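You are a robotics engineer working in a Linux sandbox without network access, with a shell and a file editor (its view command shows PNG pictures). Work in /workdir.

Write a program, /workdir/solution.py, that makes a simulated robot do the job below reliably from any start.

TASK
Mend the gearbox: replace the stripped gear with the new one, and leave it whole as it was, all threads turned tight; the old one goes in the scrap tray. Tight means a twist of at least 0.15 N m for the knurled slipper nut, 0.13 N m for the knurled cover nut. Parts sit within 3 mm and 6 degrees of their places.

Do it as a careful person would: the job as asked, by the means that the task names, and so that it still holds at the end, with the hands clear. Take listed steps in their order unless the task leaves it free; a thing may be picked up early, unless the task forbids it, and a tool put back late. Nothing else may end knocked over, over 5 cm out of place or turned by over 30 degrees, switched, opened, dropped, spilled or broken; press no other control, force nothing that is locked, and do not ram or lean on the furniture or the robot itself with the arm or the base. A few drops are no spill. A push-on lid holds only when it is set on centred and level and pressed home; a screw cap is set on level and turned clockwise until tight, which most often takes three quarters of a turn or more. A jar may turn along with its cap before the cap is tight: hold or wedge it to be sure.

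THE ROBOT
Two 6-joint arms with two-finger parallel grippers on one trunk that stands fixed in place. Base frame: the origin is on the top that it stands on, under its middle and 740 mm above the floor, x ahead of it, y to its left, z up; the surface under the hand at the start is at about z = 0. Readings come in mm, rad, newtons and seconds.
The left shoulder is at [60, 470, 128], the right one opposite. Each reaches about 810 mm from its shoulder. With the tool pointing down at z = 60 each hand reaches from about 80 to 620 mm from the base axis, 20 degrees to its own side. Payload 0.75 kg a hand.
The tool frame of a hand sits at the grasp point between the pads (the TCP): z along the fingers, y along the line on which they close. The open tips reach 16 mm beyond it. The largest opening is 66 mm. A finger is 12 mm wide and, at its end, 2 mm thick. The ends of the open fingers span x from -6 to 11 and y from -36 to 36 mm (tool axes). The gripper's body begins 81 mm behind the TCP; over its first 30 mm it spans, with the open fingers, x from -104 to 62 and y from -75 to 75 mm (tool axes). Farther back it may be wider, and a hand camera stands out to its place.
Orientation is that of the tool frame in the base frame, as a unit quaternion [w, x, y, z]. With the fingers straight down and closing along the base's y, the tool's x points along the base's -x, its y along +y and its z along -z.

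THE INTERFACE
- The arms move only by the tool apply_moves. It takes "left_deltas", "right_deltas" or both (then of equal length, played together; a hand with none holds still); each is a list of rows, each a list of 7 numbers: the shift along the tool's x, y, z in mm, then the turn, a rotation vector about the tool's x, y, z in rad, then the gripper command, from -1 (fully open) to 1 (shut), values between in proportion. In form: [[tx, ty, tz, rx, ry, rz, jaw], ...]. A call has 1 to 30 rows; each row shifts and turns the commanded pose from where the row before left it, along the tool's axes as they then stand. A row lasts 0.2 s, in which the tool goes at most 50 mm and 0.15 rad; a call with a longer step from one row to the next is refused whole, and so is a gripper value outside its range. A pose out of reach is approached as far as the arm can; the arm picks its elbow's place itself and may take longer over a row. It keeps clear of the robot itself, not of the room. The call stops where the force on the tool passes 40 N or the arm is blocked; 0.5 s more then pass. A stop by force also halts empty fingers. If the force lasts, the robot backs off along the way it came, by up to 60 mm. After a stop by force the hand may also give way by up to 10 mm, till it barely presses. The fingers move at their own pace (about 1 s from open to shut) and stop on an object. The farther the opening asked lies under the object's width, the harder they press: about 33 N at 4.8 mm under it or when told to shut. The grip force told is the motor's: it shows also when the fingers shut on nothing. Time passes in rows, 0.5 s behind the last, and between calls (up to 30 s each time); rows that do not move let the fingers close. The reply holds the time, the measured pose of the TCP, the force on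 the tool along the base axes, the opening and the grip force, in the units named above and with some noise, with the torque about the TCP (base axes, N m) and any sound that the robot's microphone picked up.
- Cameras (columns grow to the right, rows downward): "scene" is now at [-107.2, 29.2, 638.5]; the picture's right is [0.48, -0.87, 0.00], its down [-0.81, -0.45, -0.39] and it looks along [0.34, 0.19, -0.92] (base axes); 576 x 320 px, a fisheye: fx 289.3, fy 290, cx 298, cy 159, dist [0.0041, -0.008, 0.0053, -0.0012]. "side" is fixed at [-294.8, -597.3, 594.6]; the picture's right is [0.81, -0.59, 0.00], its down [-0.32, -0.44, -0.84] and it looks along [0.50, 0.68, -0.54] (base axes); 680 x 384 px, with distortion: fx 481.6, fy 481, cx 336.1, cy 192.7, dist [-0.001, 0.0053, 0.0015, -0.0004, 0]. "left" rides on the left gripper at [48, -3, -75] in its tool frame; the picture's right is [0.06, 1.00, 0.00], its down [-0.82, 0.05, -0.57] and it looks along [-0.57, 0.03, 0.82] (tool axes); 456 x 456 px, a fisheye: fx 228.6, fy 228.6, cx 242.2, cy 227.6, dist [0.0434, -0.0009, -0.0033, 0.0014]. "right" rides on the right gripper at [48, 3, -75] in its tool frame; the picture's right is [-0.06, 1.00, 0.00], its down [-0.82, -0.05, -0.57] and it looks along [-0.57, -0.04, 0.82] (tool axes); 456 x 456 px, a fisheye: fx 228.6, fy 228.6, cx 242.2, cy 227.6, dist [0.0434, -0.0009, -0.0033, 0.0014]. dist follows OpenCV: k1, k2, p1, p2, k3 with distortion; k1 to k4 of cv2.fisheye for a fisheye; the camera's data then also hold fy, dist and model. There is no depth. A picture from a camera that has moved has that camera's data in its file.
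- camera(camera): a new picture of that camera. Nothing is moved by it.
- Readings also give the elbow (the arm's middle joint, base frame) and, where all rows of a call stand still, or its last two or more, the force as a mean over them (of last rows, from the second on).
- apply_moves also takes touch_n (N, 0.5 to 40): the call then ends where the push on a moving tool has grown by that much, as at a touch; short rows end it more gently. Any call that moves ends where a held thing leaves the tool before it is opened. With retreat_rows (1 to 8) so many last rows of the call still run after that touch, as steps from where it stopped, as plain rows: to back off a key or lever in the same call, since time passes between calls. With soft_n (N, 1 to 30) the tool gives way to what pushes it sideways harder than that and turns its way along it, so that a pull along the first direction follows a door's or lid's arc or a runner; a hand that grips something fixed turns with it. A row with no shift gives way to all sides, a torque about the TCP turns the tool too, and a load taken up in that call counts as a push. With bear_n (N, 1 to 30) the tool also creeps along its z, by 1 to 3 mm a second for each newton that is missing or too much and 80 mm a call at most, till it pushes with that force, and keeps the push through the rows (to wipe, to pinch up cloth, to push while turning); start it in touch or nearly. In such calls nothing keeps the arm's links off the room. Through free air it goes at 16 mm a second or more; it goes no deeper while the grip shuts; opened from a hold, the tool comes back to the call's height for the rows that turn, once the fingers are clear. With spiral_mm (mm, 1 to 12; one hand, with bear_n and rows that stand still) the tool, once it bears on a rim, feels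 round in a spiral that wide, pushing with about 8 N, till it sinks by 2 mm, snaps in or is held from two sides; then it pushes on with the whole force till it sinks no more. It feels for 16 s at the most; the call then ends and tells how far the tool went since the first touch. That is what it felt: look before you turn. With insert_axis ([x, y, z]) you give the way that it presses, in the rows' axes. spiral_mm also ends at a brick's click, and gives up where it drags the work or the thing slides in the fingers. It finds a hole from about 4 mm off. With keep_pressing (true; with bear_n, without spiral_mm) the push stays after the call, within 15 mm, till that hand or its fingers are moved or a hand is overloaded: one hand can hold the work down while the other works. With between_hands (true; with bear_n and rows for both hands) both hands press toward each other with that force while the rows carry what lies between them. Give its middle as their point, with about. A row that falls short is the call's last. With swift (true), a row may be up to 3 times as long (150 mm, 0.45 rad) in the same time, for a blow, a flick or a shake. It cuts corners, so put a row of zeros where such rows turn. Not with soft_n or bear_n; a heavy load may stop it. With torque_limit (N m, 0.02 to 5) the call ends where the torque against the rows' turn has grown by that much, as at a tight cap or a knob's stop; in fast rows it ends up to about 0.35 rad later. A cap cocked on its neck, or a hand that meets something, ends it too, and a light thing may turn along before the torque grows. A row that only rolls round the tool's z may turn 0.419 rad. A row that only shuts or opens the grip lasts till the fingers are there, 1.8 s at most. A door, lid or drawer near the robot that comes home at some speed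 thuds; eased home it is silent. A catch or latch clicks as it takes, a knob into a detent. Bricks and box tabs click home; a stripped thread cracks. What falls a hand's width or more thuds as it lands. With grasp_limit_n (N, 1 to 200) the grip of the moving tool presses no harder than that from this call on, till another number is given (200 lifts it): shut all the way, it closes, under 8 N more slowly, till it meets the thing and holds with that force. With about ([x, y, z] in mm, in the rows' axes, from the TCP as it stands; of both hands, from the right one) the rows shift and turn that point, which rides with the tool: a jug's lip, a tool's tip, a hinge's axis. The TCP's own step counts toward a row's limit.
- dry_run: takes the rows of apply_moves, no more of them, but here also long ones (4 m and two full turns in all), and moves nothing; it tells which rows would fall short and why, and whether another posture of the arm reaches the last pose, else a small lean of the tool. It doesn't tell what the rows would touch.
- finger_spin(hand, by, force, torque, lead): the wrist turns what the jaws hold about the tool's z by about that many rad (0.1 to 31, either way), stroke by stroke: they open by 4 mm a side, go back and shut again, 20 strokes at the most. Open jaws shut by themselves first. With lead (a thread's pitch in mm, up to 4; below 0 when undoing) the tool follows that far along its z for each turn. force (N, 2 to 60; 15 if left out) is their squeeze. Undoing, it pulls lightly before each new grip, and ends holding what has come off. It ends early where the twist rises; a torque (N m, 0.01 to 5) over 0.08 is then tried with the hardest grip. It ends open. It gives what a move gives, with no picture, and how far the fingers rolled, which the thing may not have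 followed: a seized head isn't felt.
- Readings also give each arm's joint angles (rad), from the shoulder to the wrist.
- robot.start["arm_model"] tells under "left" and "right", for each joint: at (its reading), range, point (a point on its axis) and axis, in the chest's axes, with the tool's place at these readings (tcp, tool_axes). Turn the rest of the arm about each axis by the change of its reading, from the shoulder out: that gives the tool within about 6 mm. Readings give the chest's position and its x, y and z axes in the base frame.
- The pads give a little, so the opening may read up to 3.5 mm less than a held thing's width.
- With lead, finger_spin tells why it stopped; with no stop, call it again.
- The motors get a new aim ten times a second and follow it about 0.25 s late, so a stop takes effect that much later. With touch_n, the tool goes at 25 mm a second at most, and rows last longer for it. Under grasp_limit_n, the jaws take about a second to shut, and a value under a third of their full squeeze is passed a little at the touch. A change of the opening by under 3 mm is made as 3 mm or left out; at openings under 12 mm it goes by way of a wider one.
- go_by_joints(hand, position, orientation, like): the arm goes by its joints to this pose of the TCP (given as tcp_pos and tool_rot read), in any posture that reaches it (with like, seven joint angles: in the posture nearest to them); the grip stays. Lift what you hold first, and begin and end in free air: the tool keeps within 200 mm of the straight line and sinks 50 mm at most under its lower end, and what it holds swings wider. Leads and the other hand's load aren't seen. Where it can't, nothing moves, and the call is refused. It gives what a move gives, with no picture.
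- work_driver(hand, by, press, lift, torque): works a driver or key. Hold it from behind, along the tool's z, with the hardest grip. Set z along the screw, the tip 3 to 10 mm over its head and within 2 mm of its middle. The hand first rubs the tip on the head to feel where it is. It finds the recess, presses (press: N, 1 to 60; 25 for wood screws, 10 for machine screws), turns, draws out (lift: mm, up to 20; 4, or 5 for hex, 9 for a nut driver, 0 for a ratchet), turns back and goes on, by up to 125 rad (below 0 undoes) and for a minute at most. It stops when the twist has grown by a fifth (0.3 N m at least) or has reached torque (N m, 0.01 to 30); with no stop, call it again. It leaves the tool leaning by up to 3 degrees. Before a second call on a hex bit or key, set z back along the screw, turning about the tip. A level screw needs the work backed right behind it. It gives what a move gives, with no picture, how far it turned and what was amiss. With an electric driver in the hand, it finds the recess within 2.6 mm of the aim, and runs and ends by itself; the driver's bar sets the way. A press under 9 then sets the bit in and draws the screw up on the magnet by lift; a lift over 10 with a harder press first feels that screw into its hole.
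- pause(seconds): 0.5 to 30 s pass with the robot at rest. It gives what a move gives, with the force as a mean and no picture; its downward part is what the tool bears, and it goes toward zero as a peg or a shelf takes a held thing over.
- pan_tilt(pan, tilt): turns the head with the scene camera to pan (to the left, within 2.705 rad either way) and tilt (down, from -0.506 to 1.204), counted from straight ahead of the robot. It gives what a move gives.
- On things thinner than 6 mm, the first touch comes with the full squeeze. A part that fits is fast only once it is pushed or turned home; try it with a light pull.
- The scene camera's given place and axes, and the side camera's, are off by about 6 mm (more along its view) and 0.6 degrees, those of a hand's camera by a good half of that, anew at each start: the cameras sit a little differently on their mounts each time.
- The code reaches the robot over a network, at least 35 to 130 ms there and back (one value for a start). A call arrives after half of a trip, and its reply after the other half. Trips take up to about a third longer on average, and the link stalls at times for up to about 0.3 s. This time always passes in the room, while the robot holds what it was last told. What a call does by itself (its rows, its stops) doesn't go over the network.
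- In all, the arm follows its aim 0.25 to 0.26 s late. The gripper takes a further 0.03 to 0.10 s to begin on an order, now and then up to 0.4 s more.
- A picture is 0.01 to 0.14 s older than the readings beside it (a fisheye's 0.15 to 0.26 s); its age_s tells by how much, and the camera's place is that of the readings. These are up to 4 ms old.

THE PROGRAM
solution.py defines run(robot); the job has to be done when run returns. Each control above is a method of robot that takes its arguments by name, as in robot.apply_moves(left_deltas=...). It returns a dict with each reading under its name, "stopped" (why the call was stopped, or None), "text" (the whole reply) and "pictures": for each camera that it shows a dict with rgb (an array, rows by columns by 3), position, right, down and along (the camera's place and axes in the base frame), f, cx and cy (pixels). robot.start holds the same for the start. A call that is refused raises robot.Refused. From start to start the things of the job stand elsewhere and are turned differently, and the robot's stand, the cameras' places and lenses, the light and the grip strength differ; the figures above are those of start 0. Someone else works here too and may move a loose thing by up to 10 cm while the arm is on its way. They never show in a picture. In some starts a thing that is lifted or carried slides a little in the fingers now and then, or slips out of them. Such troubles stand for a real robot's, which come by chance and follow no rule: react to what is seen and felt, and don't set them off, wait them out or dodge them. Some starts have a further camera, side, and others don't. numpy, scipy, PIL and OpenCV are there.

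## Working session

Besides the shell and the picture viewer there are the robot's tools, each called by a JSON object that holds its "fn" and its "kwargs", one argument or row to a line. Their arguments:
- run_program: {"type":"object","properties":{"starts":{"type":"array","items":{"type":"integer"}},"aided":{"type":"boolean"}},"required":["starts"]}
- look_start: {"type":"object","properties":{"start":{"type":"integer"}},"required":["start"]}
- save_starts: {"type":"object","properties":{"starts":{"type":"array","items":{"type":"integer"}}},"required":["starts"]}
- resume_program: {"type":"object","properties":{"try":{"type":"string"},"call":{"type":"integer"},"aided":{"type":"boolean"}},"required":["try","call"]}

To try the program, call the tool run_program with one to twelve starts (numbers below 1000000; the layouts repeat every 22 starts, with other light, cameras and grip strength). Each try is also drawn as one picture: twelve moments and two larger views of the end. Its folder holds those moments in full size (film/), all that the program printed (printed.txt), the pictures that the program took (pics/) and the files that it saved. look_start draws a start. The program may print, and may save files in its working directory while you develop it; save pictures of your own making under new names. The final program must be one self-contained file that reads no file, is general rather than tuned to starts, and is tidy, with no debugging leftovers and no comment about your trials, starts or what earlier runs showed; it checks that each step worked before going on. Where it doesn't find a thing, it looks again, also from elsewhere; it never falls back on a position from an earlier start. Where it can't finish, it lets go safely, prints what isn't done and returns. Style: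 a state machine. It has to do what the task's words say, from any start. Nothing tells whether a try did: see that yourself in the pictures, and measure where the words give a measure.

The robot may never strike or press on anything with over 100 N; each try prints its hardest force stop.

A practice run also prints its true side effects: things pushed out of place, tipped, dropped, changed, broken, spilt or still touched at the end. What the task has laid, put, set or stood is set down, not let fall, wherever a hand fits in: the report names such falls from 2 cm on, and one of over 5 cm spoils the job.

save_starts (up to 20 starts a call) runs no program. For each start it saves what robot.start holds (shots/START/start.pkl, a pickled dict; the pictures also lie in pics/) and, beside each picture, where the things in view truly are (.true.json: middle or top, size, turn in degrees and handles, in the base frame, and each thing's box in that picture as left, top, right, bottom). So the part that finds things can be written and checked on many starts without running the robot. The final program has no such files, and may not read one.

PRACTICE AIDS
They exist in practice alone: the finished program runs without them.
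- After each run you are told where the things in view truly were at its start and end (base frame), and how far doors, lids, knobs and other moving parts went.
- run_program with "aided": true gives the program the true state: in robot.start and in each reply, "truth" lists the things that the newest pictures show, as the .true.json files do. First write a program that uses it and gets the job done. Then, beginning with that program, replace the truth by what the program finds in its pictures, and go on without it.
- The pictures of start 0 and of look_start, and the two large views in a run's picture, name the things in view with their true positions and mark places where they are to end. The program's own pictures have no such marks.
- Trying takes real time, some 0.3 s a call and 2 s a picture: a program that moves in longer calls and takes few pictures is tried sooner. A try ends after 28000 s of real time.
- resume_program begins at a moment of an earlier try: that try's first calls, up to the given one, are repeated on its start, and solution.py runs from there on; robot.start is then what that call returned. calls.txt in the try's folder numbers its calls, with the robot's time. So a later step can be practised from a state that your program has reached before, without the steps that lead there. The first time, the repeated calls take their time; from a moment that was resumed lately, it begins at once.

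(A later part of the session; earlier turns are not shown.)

```bash
cd /workdir/dev; cat src/10_math.py src/20_arm.py
```

```text
"""Replace the stripped gear of the gearbox with the new one.

The scene camera finds the things roughly. The hand cameras then calibrate the arms against them and
guide every grip. A state machine takes the parts off one by one, lays them on the table, swaps the
gear and builds the stack up again. Lengths are in mm, angles in rad.
"""
import time
from collections import Counter, namedtuple
from contextlib import suppress
from itertools import islice, product

import cv2
import numpy as np
from scipy.ndimage import gaussian_filter, gaussian_filter1d, map_coordinates
from scipy.optimize import least_squares
from scipy.spatial.transform import Rotation

UP = np.array([0.0, 0.0, 1.0])
DEG = np.pi / 180


class Trouble(Exception):
    """A step did not work."""


class Moved(Trouble):
    """One of the large things is not where it was."""


# ---------------------------------------------------------------- geometry

def rot(vector):
    return cv2.Rodrigues(np.asarray(vector, float))[0]


def rotvec(matrix):
    return cv2.Rodrigues(np.ascontiguousarray(matrix))[0].ravel()


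def wrap(angle):
    return (angle + np.pi) % (2 * np.pi) - np.pi


def nearest_rotation(matrix):
    u, _, vt = np.linalg.svd(matrix)
    return u @ vt


def length(vector):
    return float(np.linalg.norm(vector))


class Pose:
    """A rigid frame: origin p in mm, axes in the columns of R."""

    def __init__(self, p=(0, 0, 0), R=None):
        self.p = np.array(p, float)
        self.R = np.eye(3) if R is None else R

    @staticmethod
    def upright(x, y, z=0.0, yaw=0.0):
        return Pose((x, y, z), rot(UP * yaw))

    def __mul__(self, other):
        return Pose(self.p + self.R @ other.p, self.R @ other.R)

    def __call__(self, points):
        return np.asarray(points, float) @ self.R.T + self.p

    def inv(self):
        return Pose(-self.R.T @ self.p, self.R.T)

    def shifted(self, shift):
        return Pose(self.p + shift, self.R)

    def nudged(self, step):
        """Shifted by step[:3] and turned about its own origin by step[3:], in the outer axes."""
        return Pose(self.p + step[:3], rot(step[3:]) @ self.R)

    def turned(self, angle, centre):
        """Turned about the upright through the centre."""
        turn = rot(UP * angle)
        return Pose(centre + turn @ (self.p - centre), turn @ self.R)

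    def step_to(self, other):
        return np.r_[other.p - self.p, rotvec(other.R @ self.R.T)]

    @property
    def yaw(self):
        return np.arctan2(-self.R[0, 1], self.R[1, 1])

    @property
    def tilt(self):
        return np.arccos(min(1.0, abs(self.R[2, 2])))


def grip_axes(yaw, lean=0.0):
    """Tool axes with the fingers down, leaning about the level line on which they close."""
    return rot(UP * yaw) @ rot((0, lean, 0)) @ np.diag([-1.0, 1.0, -1.0])


# ---------------------------------------------------------------- the arms

JOINTS = [0, 1, 3, 4, 5, 6]
TIP = Pose((2.5, 0, 16))        # the middle between the fingertips, from the TCP
WRIST = Pose((-2.5, 0, -216))   # from the fingertips
WIDEST = 66.0
FULL_GRIP = 200
BASE_TURN_LIMIT = 1.33          # beyond it the arm would meet the trunk
WRIST_REACH = 596.0
CRANK = 11.3 * DEG


class Arm:
    """One arm. Its poses are those of the fingertips, corrected by the calibration."""

    def __init__(self, robot, side):
        self.robot, self.side = robot, side
        model = robot.start['arm_model'][side]
        chest = np.array(robot.start['chest position'], float)
        self.home = np.array(model['at'])[JOINTS]
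        self.range = np.array(model['range'])[JOINTS]
        self.axes = np.array(model['axis'])[JOINTS]
        self.axes /= np.linalg.norm(self.axes, axis=1)[:, None]
        self.pivots = np.array(model['point'])[JOINTS] + chest
        self.tool = Pose(model['tcp'] + chest, nearest_rotation(np.array(model['tool_axes']).T))
        self.shoulder = self.pivots[1]
        self.sign = np.sign(self.shoulder[1])
        self.offset = np.zeros(6)       # true joint angles less the read ones
        self.mount = None               # the camera's pose from the fingertips
        self.rest = Pose((290, self.sign * 385, 250), grip_axes(-self.sign * 0.35))
        self.jaw, self.stalled = -1.0, False
        self.read(robot.start)
        self.aim, self.sent = self.q.copy(), self.tcp

    # -- kinematics

    def chain(self, q):
        """The TCP's pose at joint angles q, and each joint's axis and pivot."""
        R, t = np.eye(3), np.zeros(3)
        axes, pivots = np.empty((6, 3)), np.empty((6, 3))
        for i, turn in enumerate(q - self.home):
            axes[i], pivots[i] = R @ self.axes[i], R @ self.pivots[i] + t
            R = R @ rot(self.axes[i] * turn)
            t = pivots[i] - R @ self.pivots[i]
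        return Pose(t, R) * self.tool, axes, pivots

    def jacobian(self, q, point=TIP):
        tcp, axes, pivots = self.chain(q)
        pose = tcp * point
        return pose, np.vstack([np.cross(axes, pose.p - pivots).T, axes.T])

    def pose_at(self, q):
        return self.chain(q + self.offset)[0] * TIP

    @property
    def pose(self):
        return self.pose_at(self.q)

    def links(self, q):
        """Points along the upper arm, which is cranked at the elbow, and along the forearm."""
        _, axes, (_, shoulder, elbow, _, wrist, _) = self.chain(q + self.offset)
        crank = shoulder + 0.98 * rot(-CRANK * axes[1]) @ (elbow - shoulder)
        return np.vstack([np.linspace(shoulder, crank, 20), np.linspace(elbow, wrist, 14)])

    def bearing(self, point):
        return np.arctan2(point[1] - self.shoulder[1], point[0] - self.shoulder[0])

    def roll(self, pose):
        """How far the hand is turned at the pose from pointing away from the shoulder."""
        return wrap(pose.yaw - self.bearing(pose(WRIST.p)))

    def turn_to(self, target):
        """The turn about the upright from the hand's pose to the target, by the way that the wrist allows."""
        at = self.pose
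        return self.roll(target) + self.bearing(target(WRIST.p)) - self.roll(at) - self.bearing(at(WRIST.p))

    def spare(self, pose):
        """How far inside the arm's reach the pose lies."""
        wrist = pose(WRIST.p)
        out = length((wrist - self.shoulder)[:2])
        base_turn = -self.sign * self.bearing(wrist) - self.offset[0]
        return min((BASE_TURN_LIMIT - base_turn) * out, WRIST_REACH - length(wrist - self.shoulder), out - 120)

    def solve(self, pose, seed=None):
        """Joint readings that put the fingertips at the pose, or None if it is out of reach."""
        if self.spare(pose) < -15:
            return None
        if seed is None:
            q = np.array([-self.sign * self.bearing(pose(WRIST.p)), 0.3, 1.1, 0, 1.7, 0])
            tcp, axes, _ = self.chain(q)
            q[5] = rotvec(pose.R @ tcp.R.T) @ axes[5]
        else:
            q = seed + self.offset
        for _ in range(40):
            at, J = self.jacobian(q)
            step = np.linalg.lstsq(J, at.step_to(pose), rcond=None)[0]
            size = np.abs(step).max()
            q += step * min(1.0, 0.3 / (size + 1e-12))
            if size < 1e-5:
                q -= self.offset
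                return q if self.within_range(q) else None
        return None

    def within_range(self, q):
        return np.all(q > self.range[:, 0] + 0.03) and np.all(q < self.range[:, 1] - 0.03)

    def read(self, reply):
        """Take in the readings; the TCP's pose refines the rounded joint angles."""
        self.reply = reply
        w, x, y, z = reply[self.side + '_tool_rot']
        self.tcp = Pose(reply[self.side + '_tcp_pos'], Rotation.from_quat([x, y, z, w]).as_matrix())
        q = np.array(reply[self.side + '_joint angles'])[JOINTS]
        at, J = self.jacobian(q, Pose())
        weight = 1 / np.array([0.12] * 3 + [0.001] * 3)
        system = np.vstack([J * weight[:, None], np.eye(6) / 0.0006])
        self.q = q + np.linalg.lstsq(system, np.r_[at.step_to(self.tcp) * weight, np.zeros(6)], rcond=None)[0]
        self.gap = reply[self.side + '_finger_gap']
        self.twist = -self.tcp.R[:, 2] @ reply[self.side + '_torque']      # counterclockwise from above

    # -- motion

    def friction(self, q):
        """The middle and the half width of the band in which each joint rests behind its aim."""
        reach = np.linalg.norm((self.chain(q)[2][4] - self.shoulder)[:2]) / 400
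        return np.array([0, -7.5 * reach, 0, 0, 0, 0]) / 1000, np.array([2, 10.5 * reach, 5.4, 1.7, 1.7, 2]) / 1000

    def send(self, aims, **options):
        """Play joint aims, a row each, or more where the step is long. False after a stop on torque."""
        rows, aim, longest = [], self.aim, 0.43 if options.get('swift') else 0.145
        for goal in aims:
            step = self.chain(aim)[0].step_to(self.chain(goal)[0])
            count = int(max(length(step[:3]) / 45, length(step[3:]) / longest)) + 1
            rows += [aim + (goal - aim) * (i + 1) / count for i in range(count)]
            aim = goal
        for first in range(0, len(rows), 30):
            deltas = []
            for aim in rows[first:first + 30]:
                tcp = self.chain(aim)[0]
                step = self.sent.inv() * tcp
                deltas.append([float(v) for v in (*step.p, *rotvec(step.R), self.jaw)])
                self.aim, self.sent = aim, tcp
            self.read(self.robot.apply_moves(**{self.side + '_deltas': deltas}, **options))
            stopped = self.reply['stopped']
            if stopped:
                self.aim, self.sent = self.q.copy(), self.tcp
                if 'torque' not in stopped:
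                    raise Trouble(stopped)
                return False
        return True

    def follow(self, path, free=True, **options):
        """Run through joint readings, with the aim led by the friction of each joint that moves.

        In free air, where the arm stops tells how far the command has drifted from our record of it.
        """
        steps = np.diff([self.q, *path], axis=0)
        aims, way, steady = [], np.zeros(6), np.zeros(6)
        for i, q in enumerate(path):
            ahead = steps[i:i + 3].sum(0)
            now = np.where(np.abs(ahead) > 3e-4, np.sign(ahead), way)
            steady = np.where(now * way < 0, -3, steady + 1)
            way = now
            sag, band = self.friction(q)
            aims.append(q + sag + way * band)
        aims += aims[-1:] * (3 if np.abs(steps.sum(0)).max() > 0.02 else 2)
        done = self.send(aims + [q + sag], **options)
        if done and free:
            lag = q + way * band - self.q
            drift = np.where((steady > 0) & (way != 0), 0.75 * (lag - way * band), lag - np.clip(lag, -band, band))
            self.aim = self.aim - drift
            self.sent = self.chain(self.aim)[0]
        return done

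    def track(self, poses):
        path, q = [], self.q
        for pose in poses:
            q = self.solve(pose, q)
            if q is None:
                raise Trouble(f'the {self.side} hand cannot reach {np.round(pose.p)}')
            path.append(q)
        return path

    def line(self, targets, step):
        """Poses on the way through the targets; the wrist goes straight and the hand keeps its lean."""
        poses, at = [], self.pose
        for target in targets:
            first, last = at(WRIST.p), target(WRIST.p)
            turn = self.roll(target) + self.bearing(last) - self.roll(at) - self.bearing(first)
            tilt = rotvec(rot(-UP * turn) @ target.R @ at.R.T)
            count = int(max(length(target.p - at.p) / step, abs(turn) / 0.13, length(tilt) / 0.1)) + 1
            for share in np.arange(1, count + 1) / count:
                axes = rot(UP * turn * share) @ rot(tilt * share) @ at.R
                poses.append(Pose(first + (last - first) * share, axes) * WRIST.inv())
            at = target
        return poses

    def move(self, *targets, step=30.0, free=True):
        self.follow(self.track(self.line(targets, step)), free)

    def at_height(self, z, pose=None):
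        """The pose at that height, or as high as the arm reaches there."""
        pose = pose or self.pose
        lowest = min(z, pose.p[2])
        while z > lowest and self.spare(Pose([*pose.p[:2], z], pose.R)) < 0:
            z -= 2
        return Pose([*pose.p[:2], z], pose.R)

    def centre(self, target, within, tries):
        """In free air, work off what is left of the way to the target."""
        for _ in range(tries):
            at, J = self.jacobian(self.q + self.offset)
            miss = at.step_to(target)
            if length(miss[:3]) > 8:
                raise Trouble(f'something is in the way of the {self.side} hand')
            if length(miss[:2]) < within and abs(miss[2]) < 1.2 and length(miss[3:]) < 0.014:
                return
            step = np.linalg.solve(J, miss)
            step[3:] *= np.abs(step[3:]) > 0.007
            miss[2] *= abs(miss[2]) > 0.8
            step[:3] = np.linalg.solve(J[:3, :3], miss[:3] - J[:3, 3:] @ step[3:])
            step[:3] *= np.abs(step[:3]) * np.linalg.norm(J[:3, :3], axis=0) > within / 1.8
            self.follow([self.q + step])

    def press(self, depth):
        """Sink by the soft shoulder joint alone, which bears with a few newtons at most. Gives the way made."""
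        at, J = self.jacobian(self.q + self.offset)
        step = np.eye(6)[1] * -depth / J[2, 1]
        self.follow([self.q + step * share for share in (1 / 3, 2 / 3, 1)], free=False)
        return at.p[2] - self.pose.p[2]

    def turn(self, angle, centre, step, rise=0.0, free=False, **options):
        """Turn the hand about the upright through the centre. Gives the angle made."""
        at = self.pose
        step = min(step, max(0.135, 7 / length((at(WRIST.p) - centre)[:2])))
        count = int(abs(angle) / step) + 1
        shares = np.arange(1, count + 1) / count
        path = self.track([at.turned(angle * share, centre).shifted(UP * rise * share) for share in shares])
        self.stalled = not self.follow(path, free, swift=step > 0.135, **options)
        return -self.turn_to(at)

    def open(self, gap):
        self.jaw = float(np.clip(1 - 2 * gap / WIDEST, -1, 1))
        self.send([self.aim])

    def shut(self, force=FULL_GRIP):
        self.jaw = 1.0
        self.send([self.aim], grasp_limit_n=force)

    def look(self):
        time.sleep(0.2)
        shot = Shot(self.robot.camera(camera=self.side)['pictures'][self.side])
        if self.mount is None:
            self.mount = (self.tcp * TIP).inv() * shot.camera
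        shot.camera = self.pose * self.mount
        shot.mask_hand(self.mount, self.gap)
        return shot
```

```bash
cd /workdir/dev; cat src/30_vision.py src/40_models.py
```

```text
# ---------------------------------------------------------------- pictures

FINGER = np.array([[12.4, 18.6, -38], [4.85, 2, 0], [4.85, 0, 0], [-4.85, 0, 0], [-21.6, 4.6, -46]])


def finger_outline(gap, side):
    return (FINGER + (0, gap / 2, 0)) * (1, side, 1)


class Shot:
    """A picture, with the camera's pose and colour channels in which the things stand out."""

    def __init__(self, picture):
        self.rgb = picture['rgb']
        self.focal = np.array([picture['f'], picture.get('fy', picture['f'])])
        self.centre = np.array([picture['cx'], picture['cy']])
        self.dist = picture['dist']
        axes = np.array([picture['right'], picture['down'], picture['along']], float).T
        self.camera = Pose(picture['position'], nearest_rotation(axes))
        self.size = np.array(self.rgb.shape[1::-1])
        self.masked = np.zeros(self.rgb.shape[:2], np.uint8)
        self.channels = {}

    def channel(self, name):
        if name.startswith('not '):
            return -self.channel(name[4:])
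        if name not in self.channels:
            r, g, b = np.moveaxis(self.rgb.astype(np.float32), 2, 0)
            grey = (r + g + b) / 3
            self.channels[name] = {
                'R': lambda: np.log(r + 30), 'G': lambda: np.log(g + 30), 'B': lambda: np.log(b + 30),
                'light': lambda: np.log(grey + 12),
                'dark': lambda: -np.log(grey + 12),
                'black': lambda: -grey / 100,
                'blue': lambda: (b - r) / (grey + 25),
                'yellow': lambda: (r - b) / (grey + 25) * 1.3,
                'red': lambda: (r - g) / (grey + 25),
                'green': lambda: (g - (r + b) / 2) / (grey + 25) * 1.5}[name]()
        return self.channels[name]

    def slopes(self, name):
        if (name, 'slopes') not in self.channels:
            clear = self.masked == 0
            clear[[0, -1]] = clear[:, [0, -1]] = False
            self.channels[name, 'slopes'] = [gaussian_filter(self.channel(name), 1.6, order=order) * clear
                                             for order in ((0, 1), (1, 0))]
        return self.channels[name, 'slopes']

    def colour(self, pixels):
        """The median colour at those of the pixels that are in view."""
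        index = np.round(pixels[self.shows(pixels)]).astype(int)
        return np.median(self.rgb[index[:, 1], index[:, 0]], 0) + 1.0 if len(index) else np.ones(3)

    def lens(self, points):
        """Pixels of points given in the camera's axes."""
        radius = np.hypot(points[..., 0], points[..., 1]) + 1e-9
        angle = np.arctan2(radius, points[..., 2])
        bent = angle * np.polyval([*self.dist[::-1], 1], angle ** 2)
        return points[..., :2] * (bent / radius)[..., None] * self.focal + self.centre

    def project(self, points):
        return self.lens(self.camera.inv()(points))

    def mask_hand(self, mount, gap):
        """Mask what the fingers and the lens's rim hide."""
        width, height = self.size
        rows, columns = np.mgrid[:height, :width]
        masked = (np.hypot(columns - self.centre[0], rows - self.centre[1]) > 255) | (rows > 385)
        masked = masked.astype(np.uint8)
        for side, border in ((-1, 0), (1, width)):
            corners = finger_outline(gap, side)
            corners[4] += (corners[4] - corners[3]) * 0.15
            dense = np.vstack([np.linspace(a, b, 6) for a, b in zip(corners, corners[1:])])
            line = self.lens(mount.inv()(dense))
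            polygon = np.vstack([[border, line[0, 1] - 10], line, [line[-1, 0], height], [border, height]])
            cv2.fillPoly(masked, [np.round(polygon).astype(np.int32)], 1)
        self.masked = cv2.dilate(masked, cv2.getStructuringElement(cv2.MORPH_ELLIPSE, (7, 7)))

    def shows(self, pixels):
        inside = np.all((pixels > 5) & (pixels < self.size - 6), axis=-1)
        index = np.clip(np.round(pixels).astype(int), 0, self.size - 1)
        return inside & (self.masked[index[..., 1], index[..., 0]] == 0)

    def find_edges(self, channel, pixels, normals, reach):
        """The steepest fall of the channel along each normal: its pixel and a weight."""
        reach = np.reshape(reach, (-1, 1))
        steps = np.arange(-np.ceil(reach.max()) - 2, np.ceil(reach.max()) + 2.01, 0.5)
        across = normals[:, ::-1] * (-1, 1)
        grid = (pixels[:, None, None] + normals[:, None, None] * steps[:, None, None]
                + across[:, None, None] * np.array([-1.2, 0, 1.2])[:, None])
        falls = []
        for name in ('R', 'G', 'B') if channel == 'any' else (channel,):
            values = map_coordinates(self.channel(name), [grid[..., 1], grid[..., 0]], order=1, mode='nearest')
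            falls.append(-2 * gaussian_filter1d(values.mean(2), 1.6, axis=1, order=1, mode='nearest'))
        fall = np.sqrt(np.mean(np.square(falls), 0)) if channel == 'any' else falls[0]
        peak = (fall >= np.roll(fall, 1, 1)) & (fall >= np.roll(fall, -1, 1)) & (np.abs(steps) <= reach)
        score = np.minimum(fall, 0.25) * peak * np.exp(-0.6 * (steps / reach) ** 2)
        best, row = np.clip(score.argmax(1), 1, len(steps) - 2), np.arange(len(pixels))
        before, top, after = fall[row, best - 1], fall[row, best], fall[row, best + 1]
        finer = np.clip(0.5 * (before - after) / np.minimum(before - 2 * top + after, -1e-9), -1, 1)
        found = pixels + normals * (steps[best] + finer / 2)[:, None]
        return found, np.clip((top - 0.012) / 0.04, 0, 1) * peak[row, best]


class Prism:
    """An upright convex piece of a thing. Its rim is looked for as a fall of one channel outward.

    rim: 'outline' (far top and near foot), 'top', 'far', 'near' or None. A hole hides nothing.
    rough: how far teeth or coils stray from the rim.
    """

    def __init__(self, outline, foot, top, channel=None, rim=None, solid=True, rough=0.0):
        self.points, self.normals = outline
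        self.foot, self.top, self.channel, self.rim, self.solid, self.rough = foot, top, channel, rim, solid, rough
        self.faces = np.vstack([np.c_[self.normals, np.zeros(len(self.normals))], UP, -UP])
        self.depths = np.r_[(self.points * self.normals).sum(1), top, -foot]

    def edge(self, eye):
        """Rim points that are seen from the eye, their outward normals and their tangents."""
        near = ((eye[:2] - self.points) * self.normals).sum(1) > 0
        z = np.where(near & (self.rim != 'top'), self.foot, self.top)
        keep = {'far': ~near, 'near': near}.get(self.rim, np.ones(len(z), bool))
        return np.c_[self.points, z][keep], self.faces[:-2][keep], np.cross(UP, self.faces[:-2][keep])

    def distance(self, points):
        return (points @ self.faces.T - self.depths).max(-1)

    def hides(self, eye, points, margin):
        room = self.depths + margin - self.faces @ eye
        rate = (points - eye) @ self.faces.T
        with np.errstate(all='ignore'):
            at = room / rate
        enter = np.maximum(np.where(rate < 0, at, 0).max(1), 0)
        leave = np.where(rate > 0, at, 1).min(1)
        return enter < np.minimum(leave, 1 - (2 * margin + 0.5) / np.linalg.norm(points - eye, axis=1))


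class Easel(Prism):
    """The leaflet: a sheet that leans back from the front edge of its base, which shows from behind."""

    def __init__(self, from_behind=False, width=420.0, depth=193.0, height=265.0, lean=30 * DEG):
        super().__init__(rectangle(width, depth), 0, height, 'any' if from_behind else 'light', 'outline')
        side, back, slope = np.eye(3)[0], np.eye(3)[1], np.array([0, np.sin(lean), np.cos(lean)])
        front, up = -back * depth / 2, slope * height / slope[2]
        across, along = np.linspace(-0.47, 0.47, 20)[:, None] * width * side, np.linspace(0.05, 0.95, 12)[:, None]
        runs = [(front + across, -slope, side), (front + up + across, slope, side)]
        runs += [(front + along * up + out * width / 2, out, slope) for out in (side, -side)]
        if from_behind:
            runs += [(across - front, back, side)]
            runs += [(front + along * depth * back + out * width / 2, out, back) for out in (side, -side)]
        self.border = [np.vstack([np.broadcast_to(run[i], run[0].shape) for run in runs]) for i in range(3)]
        face = np.cross(side, slope)
        self.faces, self.depths = np.vstack([self.faces, face]), np.r_[self.depths, face @ front]

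    def edge(self, eye):
        return self.border


def circle(radius, x=0.0, y=0.0, count=36):
    around = (np.arange(count) + 0.5) * 2 * np.pi / count
    normals = np.c_[np.cos(around), np.sin(around)]
    return normals * radius + (x, y), normals


def rectangle(length, width, corner=0.0, x=0.0):
    points, normals = [], []
    for side in (1, -1):
        for along in np.linspace(-0.47, 0.47, 16):
            points.append((x + along * (length - 2 * corner), side * width / 2))
            normals.append((0.0, side))
        for along in np.linspace(-0.45, 0.45, 10):
            points.append((x + side * length / 2, along * (width - 2 * corner)))
            normals.append((side, 0.0))
    return np.array(points), np.array(normals)


def egg(x0, r0, x1, r1):
    """The hull of two circles on the x axis."""
    split = np.arccos((r0 - r1) / (x1 - x0))
    large, small = np.linspace(split, 2 * np.pi - split, 26), np.linspace(-split, split, 10)
    around = np.r_[large, small, [split] * 9, [-split] * 9]
    share = np.r_[[0] * 26, [1] * 10, np.linspace(0.1, 0.9, 9), np.linspace(0.1, 0.9, 9)]
    normals = np.c_[np.cos(around), np.sin(around)]
    return normals * (r0 + (r1 - r0) * share)[:, None] + np.c_[x0 + (x1 - x0) * share, 0 * share], normals


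def hidden(shot, points, things):
    """Which of the points lie behind one of the things, each a model and its pose."""
    behind = np.zeros(len(points), bool)
    for model, place in things:
        back = place.inv()
        for prism in model:
            if prism.solid:
                behind |= prism.hides(back(shot.camera.p), back(points), 1.2)
    return behind


class Edges:
    """Rim points of a model as a shot should show them, and where it does show them."""

    def __init__(self, shot, model, pose, others=()):
        self.shot = shot
        to_camera = shot.camera.inv() * pose
        eye = to_camera.inv().p
        found, channels, rough = [np.zeros((3, 0, 3))], [], []
        for prism in model:
            if prism.rim is None:
                continue
            edge = np.array(prism.edge(eye))
            seen = shot.shows(shot.lens(to_camera(edge[0])))
            for other in model:
                if other is not prism and other.solid and seen.any():
                    seen &= ~other.hides(eye, edge[0], 0.6)
            found.append(edge[:, seen & ~hidden(shot, pose(edge[0]), others)])
            channels += [prism.channel] * found[-1].shape[1]
            rough += [prism.rough] * found[-1].shape[1]
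        (self.points, outward, tangents), self.channels = np.concatenate(found, 1), np.array(channels)
        self.pixels = shot.lens(to_camera(self.points))
        along = shot.lens(to_camera(self.points + 0.2 * tangents)) - self.pixels
        out = shot.lens(to_camera(self.points + 0.2 * outward)) - self.pixels
        self.normals = along[:, ::-1] * (1, -1) / np.linalg.norm(along, axis=1)[:, None]
        scale = (self.normals * out).sum(1) / 0.2
        self.normals *= np.sign(scale)[:, None]
        self.slack = np.abs(scale) * rough
        self.found, self.weights = self.pixels.copy(), np.zeros(len(self.points))

    def match(self, reach):
        for channel in set(self.channels):
            own = self.channels == channel
            self.found[own], self.weights[own] = self.shot.find_edges(
                channel, self.pixels[own], self.normals[own], reach + self.slack[own])
        return self

    def misses(self, to_camera):
        return ((self.shot.lens(to_camera(self.points)) - self.found) * self.normals).sum(1)

    def scores(self, pixels):
        """How well the picture's edges back each of many sets of pixels for the points."""
        index = np.clip(np.round(pixels).astype(int), 0, self.shot.size - 1)
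        total = np.zeros(len(pixels))
        for channel in set(self.channels):
            own = self.channels == channel
            x, y = index[:, own, 0], index[:, own, 1]
            dx, dy = self.shot.slopes('light' if channel == 'any' else channel)
            fall = -dx[y, x] * self.normals[own, 0] - dy[y, x] * self.normals[own, 1]
            total += np.clip(np.abs(fall) if channel == 'any' else fall, 0, 0.06).sum(1)
        return total


class Fit:
    """The pose of a model that best matches a shot, near a guess.

    spread: how far each of the six freedoms may be off the guess (mm, rad; in the base axes).
    """

    def __init__(self, shot, model, guess, spread, others=(), reaches=(6, 4, 2.5, 2)):
        spread, state, back = np.asarray(spread, float), np.zeros(6), shot.camera.inv()
        self.pose, self.good, self.count = guess, 0, 0
        for reach in reaches:
            edges = self.edges = Edges(shot, model, self.pose, others).match(reach)
            if len(edges.points) < 6:
                return
            for _ in range(4):
                def misses(x):
                    return edges.misses(back * guess.nudged(x * spread))
                miss = misses(state)
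                slope = np.stack([(misses(state + unit) - miss) / 1e-3 for unit in np.eye(6) * 1e-3], 1)
                scatter = 0.25 * reach + edges.slack / 2
                weight = edges.weights / (scatter ** 2 + miss ** 2) / 4
                information = slope.T @ (slope * weight[:, None]) + np.eye(6)
                state = state - np.linalg.solve(information, slope.T @ (weight * miss) + state)
            self.pose = guess.nudged(state * spread)
        self.backed = (np.abs(edges.misses(back * self.pose)) < 0.9 + edges.slack) & (edges.weights > 0.3)
        self.good, self.count = int(self.backed.sum()), len(edges.points)

    @property
    def share(self):
        return self.good / max(self.count, 1)

    def has_tint(self, channel, tint):
        """Whether the picture has that colour just inside the rims that were found in the channel."""
        edges, tint = self.edges, np.array(tint)
        inside = edges.found - edges.normals * (3 + edges.slack[:, None])
        seen = edges.shot.colour(inside[self.backed & (edges.channels == channel)])
        return length(seen / seen.sum() - tint / tint.sum()) < 0.17


def search(shot, model, guesses, shift, step, others=(), count=1):
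    """The best few poses on a level grid about each of the guesses."""
    shifts = np.arange(-(shift // step), shift // step + 1) * step
    shifts = np.array([(x, y, 0) for x in shifts for y in shifts])
    scores = np.zeros((len(guesses), len(shifts)))
    for guess, row in zip(guesses, scores):
        edges = Edges(shot, model, guess, others)
        row += edges.scores(shot.project(guess(edges.points) + shifts[:, None]))
    places, best = np.array([guess.p for guess in guesses])[:, None] + shifts, []
    for _ in range(count):
        i, j = np.unravel_index(scores.argmax(), scores.shape)
        best.append(guesses[i].shifted(shifts[j]))
        scores[np.linalg.norm(places - places[i, j], axis=-1) < 4 * step] = -1
    return best


def locate(shot, model, guesses, shift, spread, others=()):
    """The fit from the first of the guesses, unless a search within the shift of them all finds a better one."""
    fit = Fit(shot, model, guesses[0], spread, others)
    if fit.share > 0.8:
        return fit
    found = Fit(shot, model, search(shot, model, guesses, shift, max(1, shift / 8), others)[0], spread, others)
    return found if found.good > fit.good + 2 else fit


def angles(span, step):
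    """Angles of up to span degrees either way, the smallest first."""
    return np.array(sorted(np.arange(-(span // step), span // step + 1) * step * DEG, key=abs))


def turns(pose, span, step):
    return [pose.turned(angle, pose.p) for angle in angles(span, step)]


def fit_fingers(shots, mount):
    """The camera's pose from the fingertips, by the fingers' outlines in shots with their gaps."""
    spread = np.array([4, 4, 5] + [0.35 * DEG] * 3)

    def samples(gap):
        points, tangents = [], []
        for side in (1, -1):
            corners = finger_outline(gap, side)
            for i, shares in ((0, np.linspace(0.2, 0.9, 10)), (2, np.linspace(0.25, 0.8, 5)),
                              (3, np.linspace(0.06, 1, 14))):
                run = corners[i + 1] - corners[i]
                points.append(corners[i] + run * shares[:, None])
                tangents.append(np.tile(run * side, (len(shares), 1)))
        return np.vstack(points), np.vstack(tangents)

    def outline(shot, gap, camera):
        points, tangents = samples(gap)
        pixels = shot.lens(camera.inv()(points))
        along = shot.lens(camera.inv()(points + 0.01 * tangents)) - pixels
        return points, pixels, along[:, ::-1] * (-1, 1) / np.linalg.norm(along, axis=1)[:, None]

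    grid = np.mgrid[-8:8.1:1, -8:8.1:1, -14:14.1:2].reshape(3, -1).T @ mount.R.T
    total = 0
    for shot, gap in shots[:3]:
        points, _, normals = outline(shot, gap, mount)
        pixels = shot.lens(mount.inv()(points - grid[:, None]))
        dark = shot.channel('black')
        inner, outer = (map_coordinates(dark, (pixels + s * normals)[..., ::-1].transpose(2, 0, 1), order=1)
                        for s in (-2, 2))
        total = total + np.clip(inner - outer, 0, 0.5).sum(1)
    state = np.r_[grid[total.argmax()], 0, 0, 0] / spread
    for reach in (4, 2, 2):
        matches = []
        for shot, gap in shots:
            points, pixels, normals = outline(shot, gap, mount.nudged(state * spread))
            matches.append((shot, points, normals, *shot.find_edges('black', pixels, normals, reach)))

        def misses(x):
            back = mount.nudged(x * spread).inv()
            return np.concatenate([((shot.lens(back(points)) - found) * normals).sum(1) * weights
                                   for shot, points, normals, found, weights in matches] + [0.3 * x])
        state = least_squares(misses, state, loss='cauchy', f_scale=0.25 * reach).x
    return mount.nudged(state * spread)


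# ---------------------------------------------------------------- the things

STUD_X = 56.0       # the cover's stud, from the shaft along the gearbox
BOARD_TOP, TRAY_FLOOR = 6.0, 4.0

CASE = [
    Prism(rectangle(175.4, 101, x=-2.8), 3, 10, 'dark', 'outline', solid=False, rough=0.3),
    Prism(egg(0, 35.2, 55.2, 17.5), 59.5, 66, 'blue', 'outline'),
    Prism(circle(6.8, -51.5, count=16), 56, 77.7, 'light', 'top'),
    Prism(circle(4.2, -51.5, count=12), 56, 77.7, 'dark', 'top', solid=False),
    Prism(circle(33, -45), 8, 56),
    Prism(egg(-3, 24, 42, 22), 8, 60)]
SHAFT = Prism(circle(4, count=12), 66, 131)
FITTINGS = [SHAFT, Prism(circle(4, STUD_X, count=12), 66, 109), Prism(circle(9, 35, count=12), 66, 84)]
COVER = [Prism(egg(0, 32.9, STUD_X, 15.5), 0, 33, 'any', 'top'), Prism(circle(16.2), 33, 69),
         Prism(circle(14.5, count=24), 69, 72.2, 'any', 'top', rough=0.3)]
BOARD = [Prism(rectangle(181, 121), 2, 6, 'yellow', 'outline', solid=False)]
TRAY = [Prism(rectangle(148.6, 109.4, 14), 23, 24.5, 'red', 'far'),
        Prism(rectangle(147, 106.8, 14), 3.8, 5, 'red', 'near', solid=False)]


def placed(model, x, z):
    """The model's pieces moved along x and up."""
    return [Prism((p.points + (x, 0), p.normals), p.foot + z, p.top + z, p.channel, p.rim, p.solid, p.rough)
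            for p in model]


def bore(radius, top, channel='any', x=0.0):
    return Prism(circle(radius, x, count=18), 0, top, channel, 'top', solid=False)


THINGS = {
    'gearbox': (CASE + placed([Prism(egg(0, 33.4, STUD_X, 15.6), 0, 33, 'light', 'top'),
                               Prism(circle(14.6), 33, 72, 'light', 'top')], 0, 66)
                + placed([Prism(circle(9.5, count=24), 0, 13, 'blue', 'outline')], STUD_X, 99)),
    'board': BOARD, 'tray': TRAY}
LEAFLET = [Easel()]

Thread = namedtuple('Thread', 'pitch turns tight')      # turns: from tight till it lies loose on the tip

# A gate is where a part that is lowered may land on something instead of slipping over it: the height of its
# foot there, how far it must sink to be through, and the offsets (x, y, twist) at which to try.
Gate = namedtuple('Gate', 'z sink offsets loose')
SHIFTS = [(0, 0, 0)] * 2 + [(r * np.cos(a), r * np.sin(a), 0) for r, count in ((1.4, 6), (2.5, 8))
                            for a in np.arange(count) * 2 * np.pi / count]
SHAFT_TIP = Gate(131, 4, SHIFTS, True)
PINION = Gate(84, 4, [(0, 0, a * DEG) for a in (0, 2.2, -2.2, 1.1, -1.1, 3.3)], False)
UNDER_KNOB = Gate(101, 4, SHIFTS, True)
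STUD_HOLE = Gate(82, 4, [(x / 2, 0, y / STUD_X) for x, y, _ in SHIFTS], True)


class Part:
    """A part that comes off the gearbox: what it is, and what we know of where it is.

    Heights count from its foot. The fingers are `width` apart on it and cover `pinch`, from and to a height.
    `face` is the height of the rims that locate it best, `seat` that of its foot in the gearbox.
    """

    def __init__(self, name, model, width, pinch, face, seat, tint, x=0.0, gates=(SHAFT_TIP,), thread=None):
        self.name, self.model, self.width, self.pinch, self.face = name, model, width, pinch, face
        self.seat, self.tint, self.x, self.gates, self.thread = seat, tint, x, gates, thread
        self.radius = np.linalg.norm(model[0].points, axis=1).max()
        self.round = self.radius < 30
        self.where = 'mounted'      # or 'held', 'loose' or 'lost'
        self.rise = 0.0             # over its seat, while mounted
        self.pose = None            # while loose; while lost, where it was last
        self.grip = self.held = None    # how the hand has it, and its pose from the fingertips
        self.onward = None          # the grip that takes it on, if it has to be laid down on its way
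        self.tight = thread is not None
        self.askew = False          # it sits wrongly, so it has to be laid down and taken afresh

    @property
    def opening(self):
        return min(WIDEST, self.width + (10 if self.thread else 14))

    @property
    def free_rise(self):
        return self.thread.pitch * self.thread.turns if self.thread else 0.0

    @property
    def clear(self):
        """The height of its foot at which it passes over the gearbox."""
        return 148.0 if self.x else 142.0

    def grasp(self, at, yaw, lean):
        """The fingertips' pose on the part standing at a pose. A nut is taken on the wrist's own axis."""
        low, high = self.pinch
        middle = at.p + UP * ((low + high) / 2 + 5 * abs(np.sin(lean)))
        return Pose(middle, grip_axes(yaw, lean)) * Pose((TIP.p[0] if self.thread else 1.0, 0, (high - low) / 2))

    def carried(self, to, yaw):
        """The fingertips' pose that brings the held part to a pose; a round one keeps to the hand's yaw."""
        if not self.round:
            yaw = to.yaw - (Pose(R=grip_axes(0, self.grip.lean)) * self.held).yaw
        axes = grip_axes(yaw, self.grip.lean)
        return Pose(to.p - axes @ self.held.p, axes)

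    def shows_in(self, fit, share):
        """Whether the fit has found enough of the part's rims, and its colour inside them."""
        return fit.share > share and fit.good >= 10 and fit.has_tint(self.model[0].channel, self.tint)

    def levelled(self, pose):
        return Pose.upright(*(pose(UP * self.face) - UP * self.face), pose.yaw)


def make_parts():
    """The parts in the order in which they come off, and last the new gear."""
    def gear(name, radius, rough, tint):
        model = [Prism(circle(radius, count=40), 0, 7.5, 'any', 'top', rough=rough),
                 Prism(circle(15.7, count=24), 7.5, 11.8, 'any', 'far'), bore(3.95, 11.8, 'dark')]
        return Part(name, model, 55, (2.5, 8), 11, 74, tint, gates=(SHAFT_TIP, PINION))

    return [
        Part('cover nut', [Prism(circle(9.4, count=28), 3.2, 12.6, 'blue', 'outline', rough=0.15), bore(3, 13)],
             19, (4, 13), 13, 99, (25, 70, 150), STUD_X, [Gate(108.5, 1.3, SHIFTS, True)], Thread(1.0, 6.5, 0.13)),
        Part('cover', COVER + [bore(2.95, 33, 'dark', STUD_X)],
             32.3, (52, 70), 33, 66, (160, 155, 152), 0, (UNDER_KNOB, STUD_HOLE)),
        Part('slipper nut', [Prism(circle(11, count=28), 3.2, 10.7, 'red', 'outline', rough=0.15), bore(4, 11)],
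             21.8, (3, 11), 11, 121, (220, 28, 20), 0, [Gate(131, 1.3, SHIFTS, True)], Thread(1.25, 6.3, 0.15)),
        Part('collar', [Prism(circle(10.2, count=28), 2.6, 6.2, 'yellow', 'outline'), bore(4.15, 7)],
             19, (1.5, 7), 7, 114, (220, 160, 45)),
        Part('spring', [Prism(circle(6.75, count=32), 3.5, 12, 'green', 'outline', rough=0.4)],
             13.8, (4, 12), 11.5, 101, (40, 120, 50)),
        Part('pressure plate', [Prism(circle(19), 0, 3.1, 'any', 'top'),
                                Prism(circle(9.2, count=24), 3.1, 11.2, 'any', 'far'), bore(4.05, 11)],
             18.6, (6, 11), 7, 90, (180, 175, 175)),
        Part('friction disc', [Prism(circle(20.5), 0.6, 3.8, 'red', 'outline'), bore(4.15, 4)],
             39.5, (0, 4), 4, 86, (210, 85, 50)),
        gear('stripped gear', 26.6, 1.6, (200, 165, 105)), gear('new gear', 27.7, 1.0, (240, 235, 225))]
```

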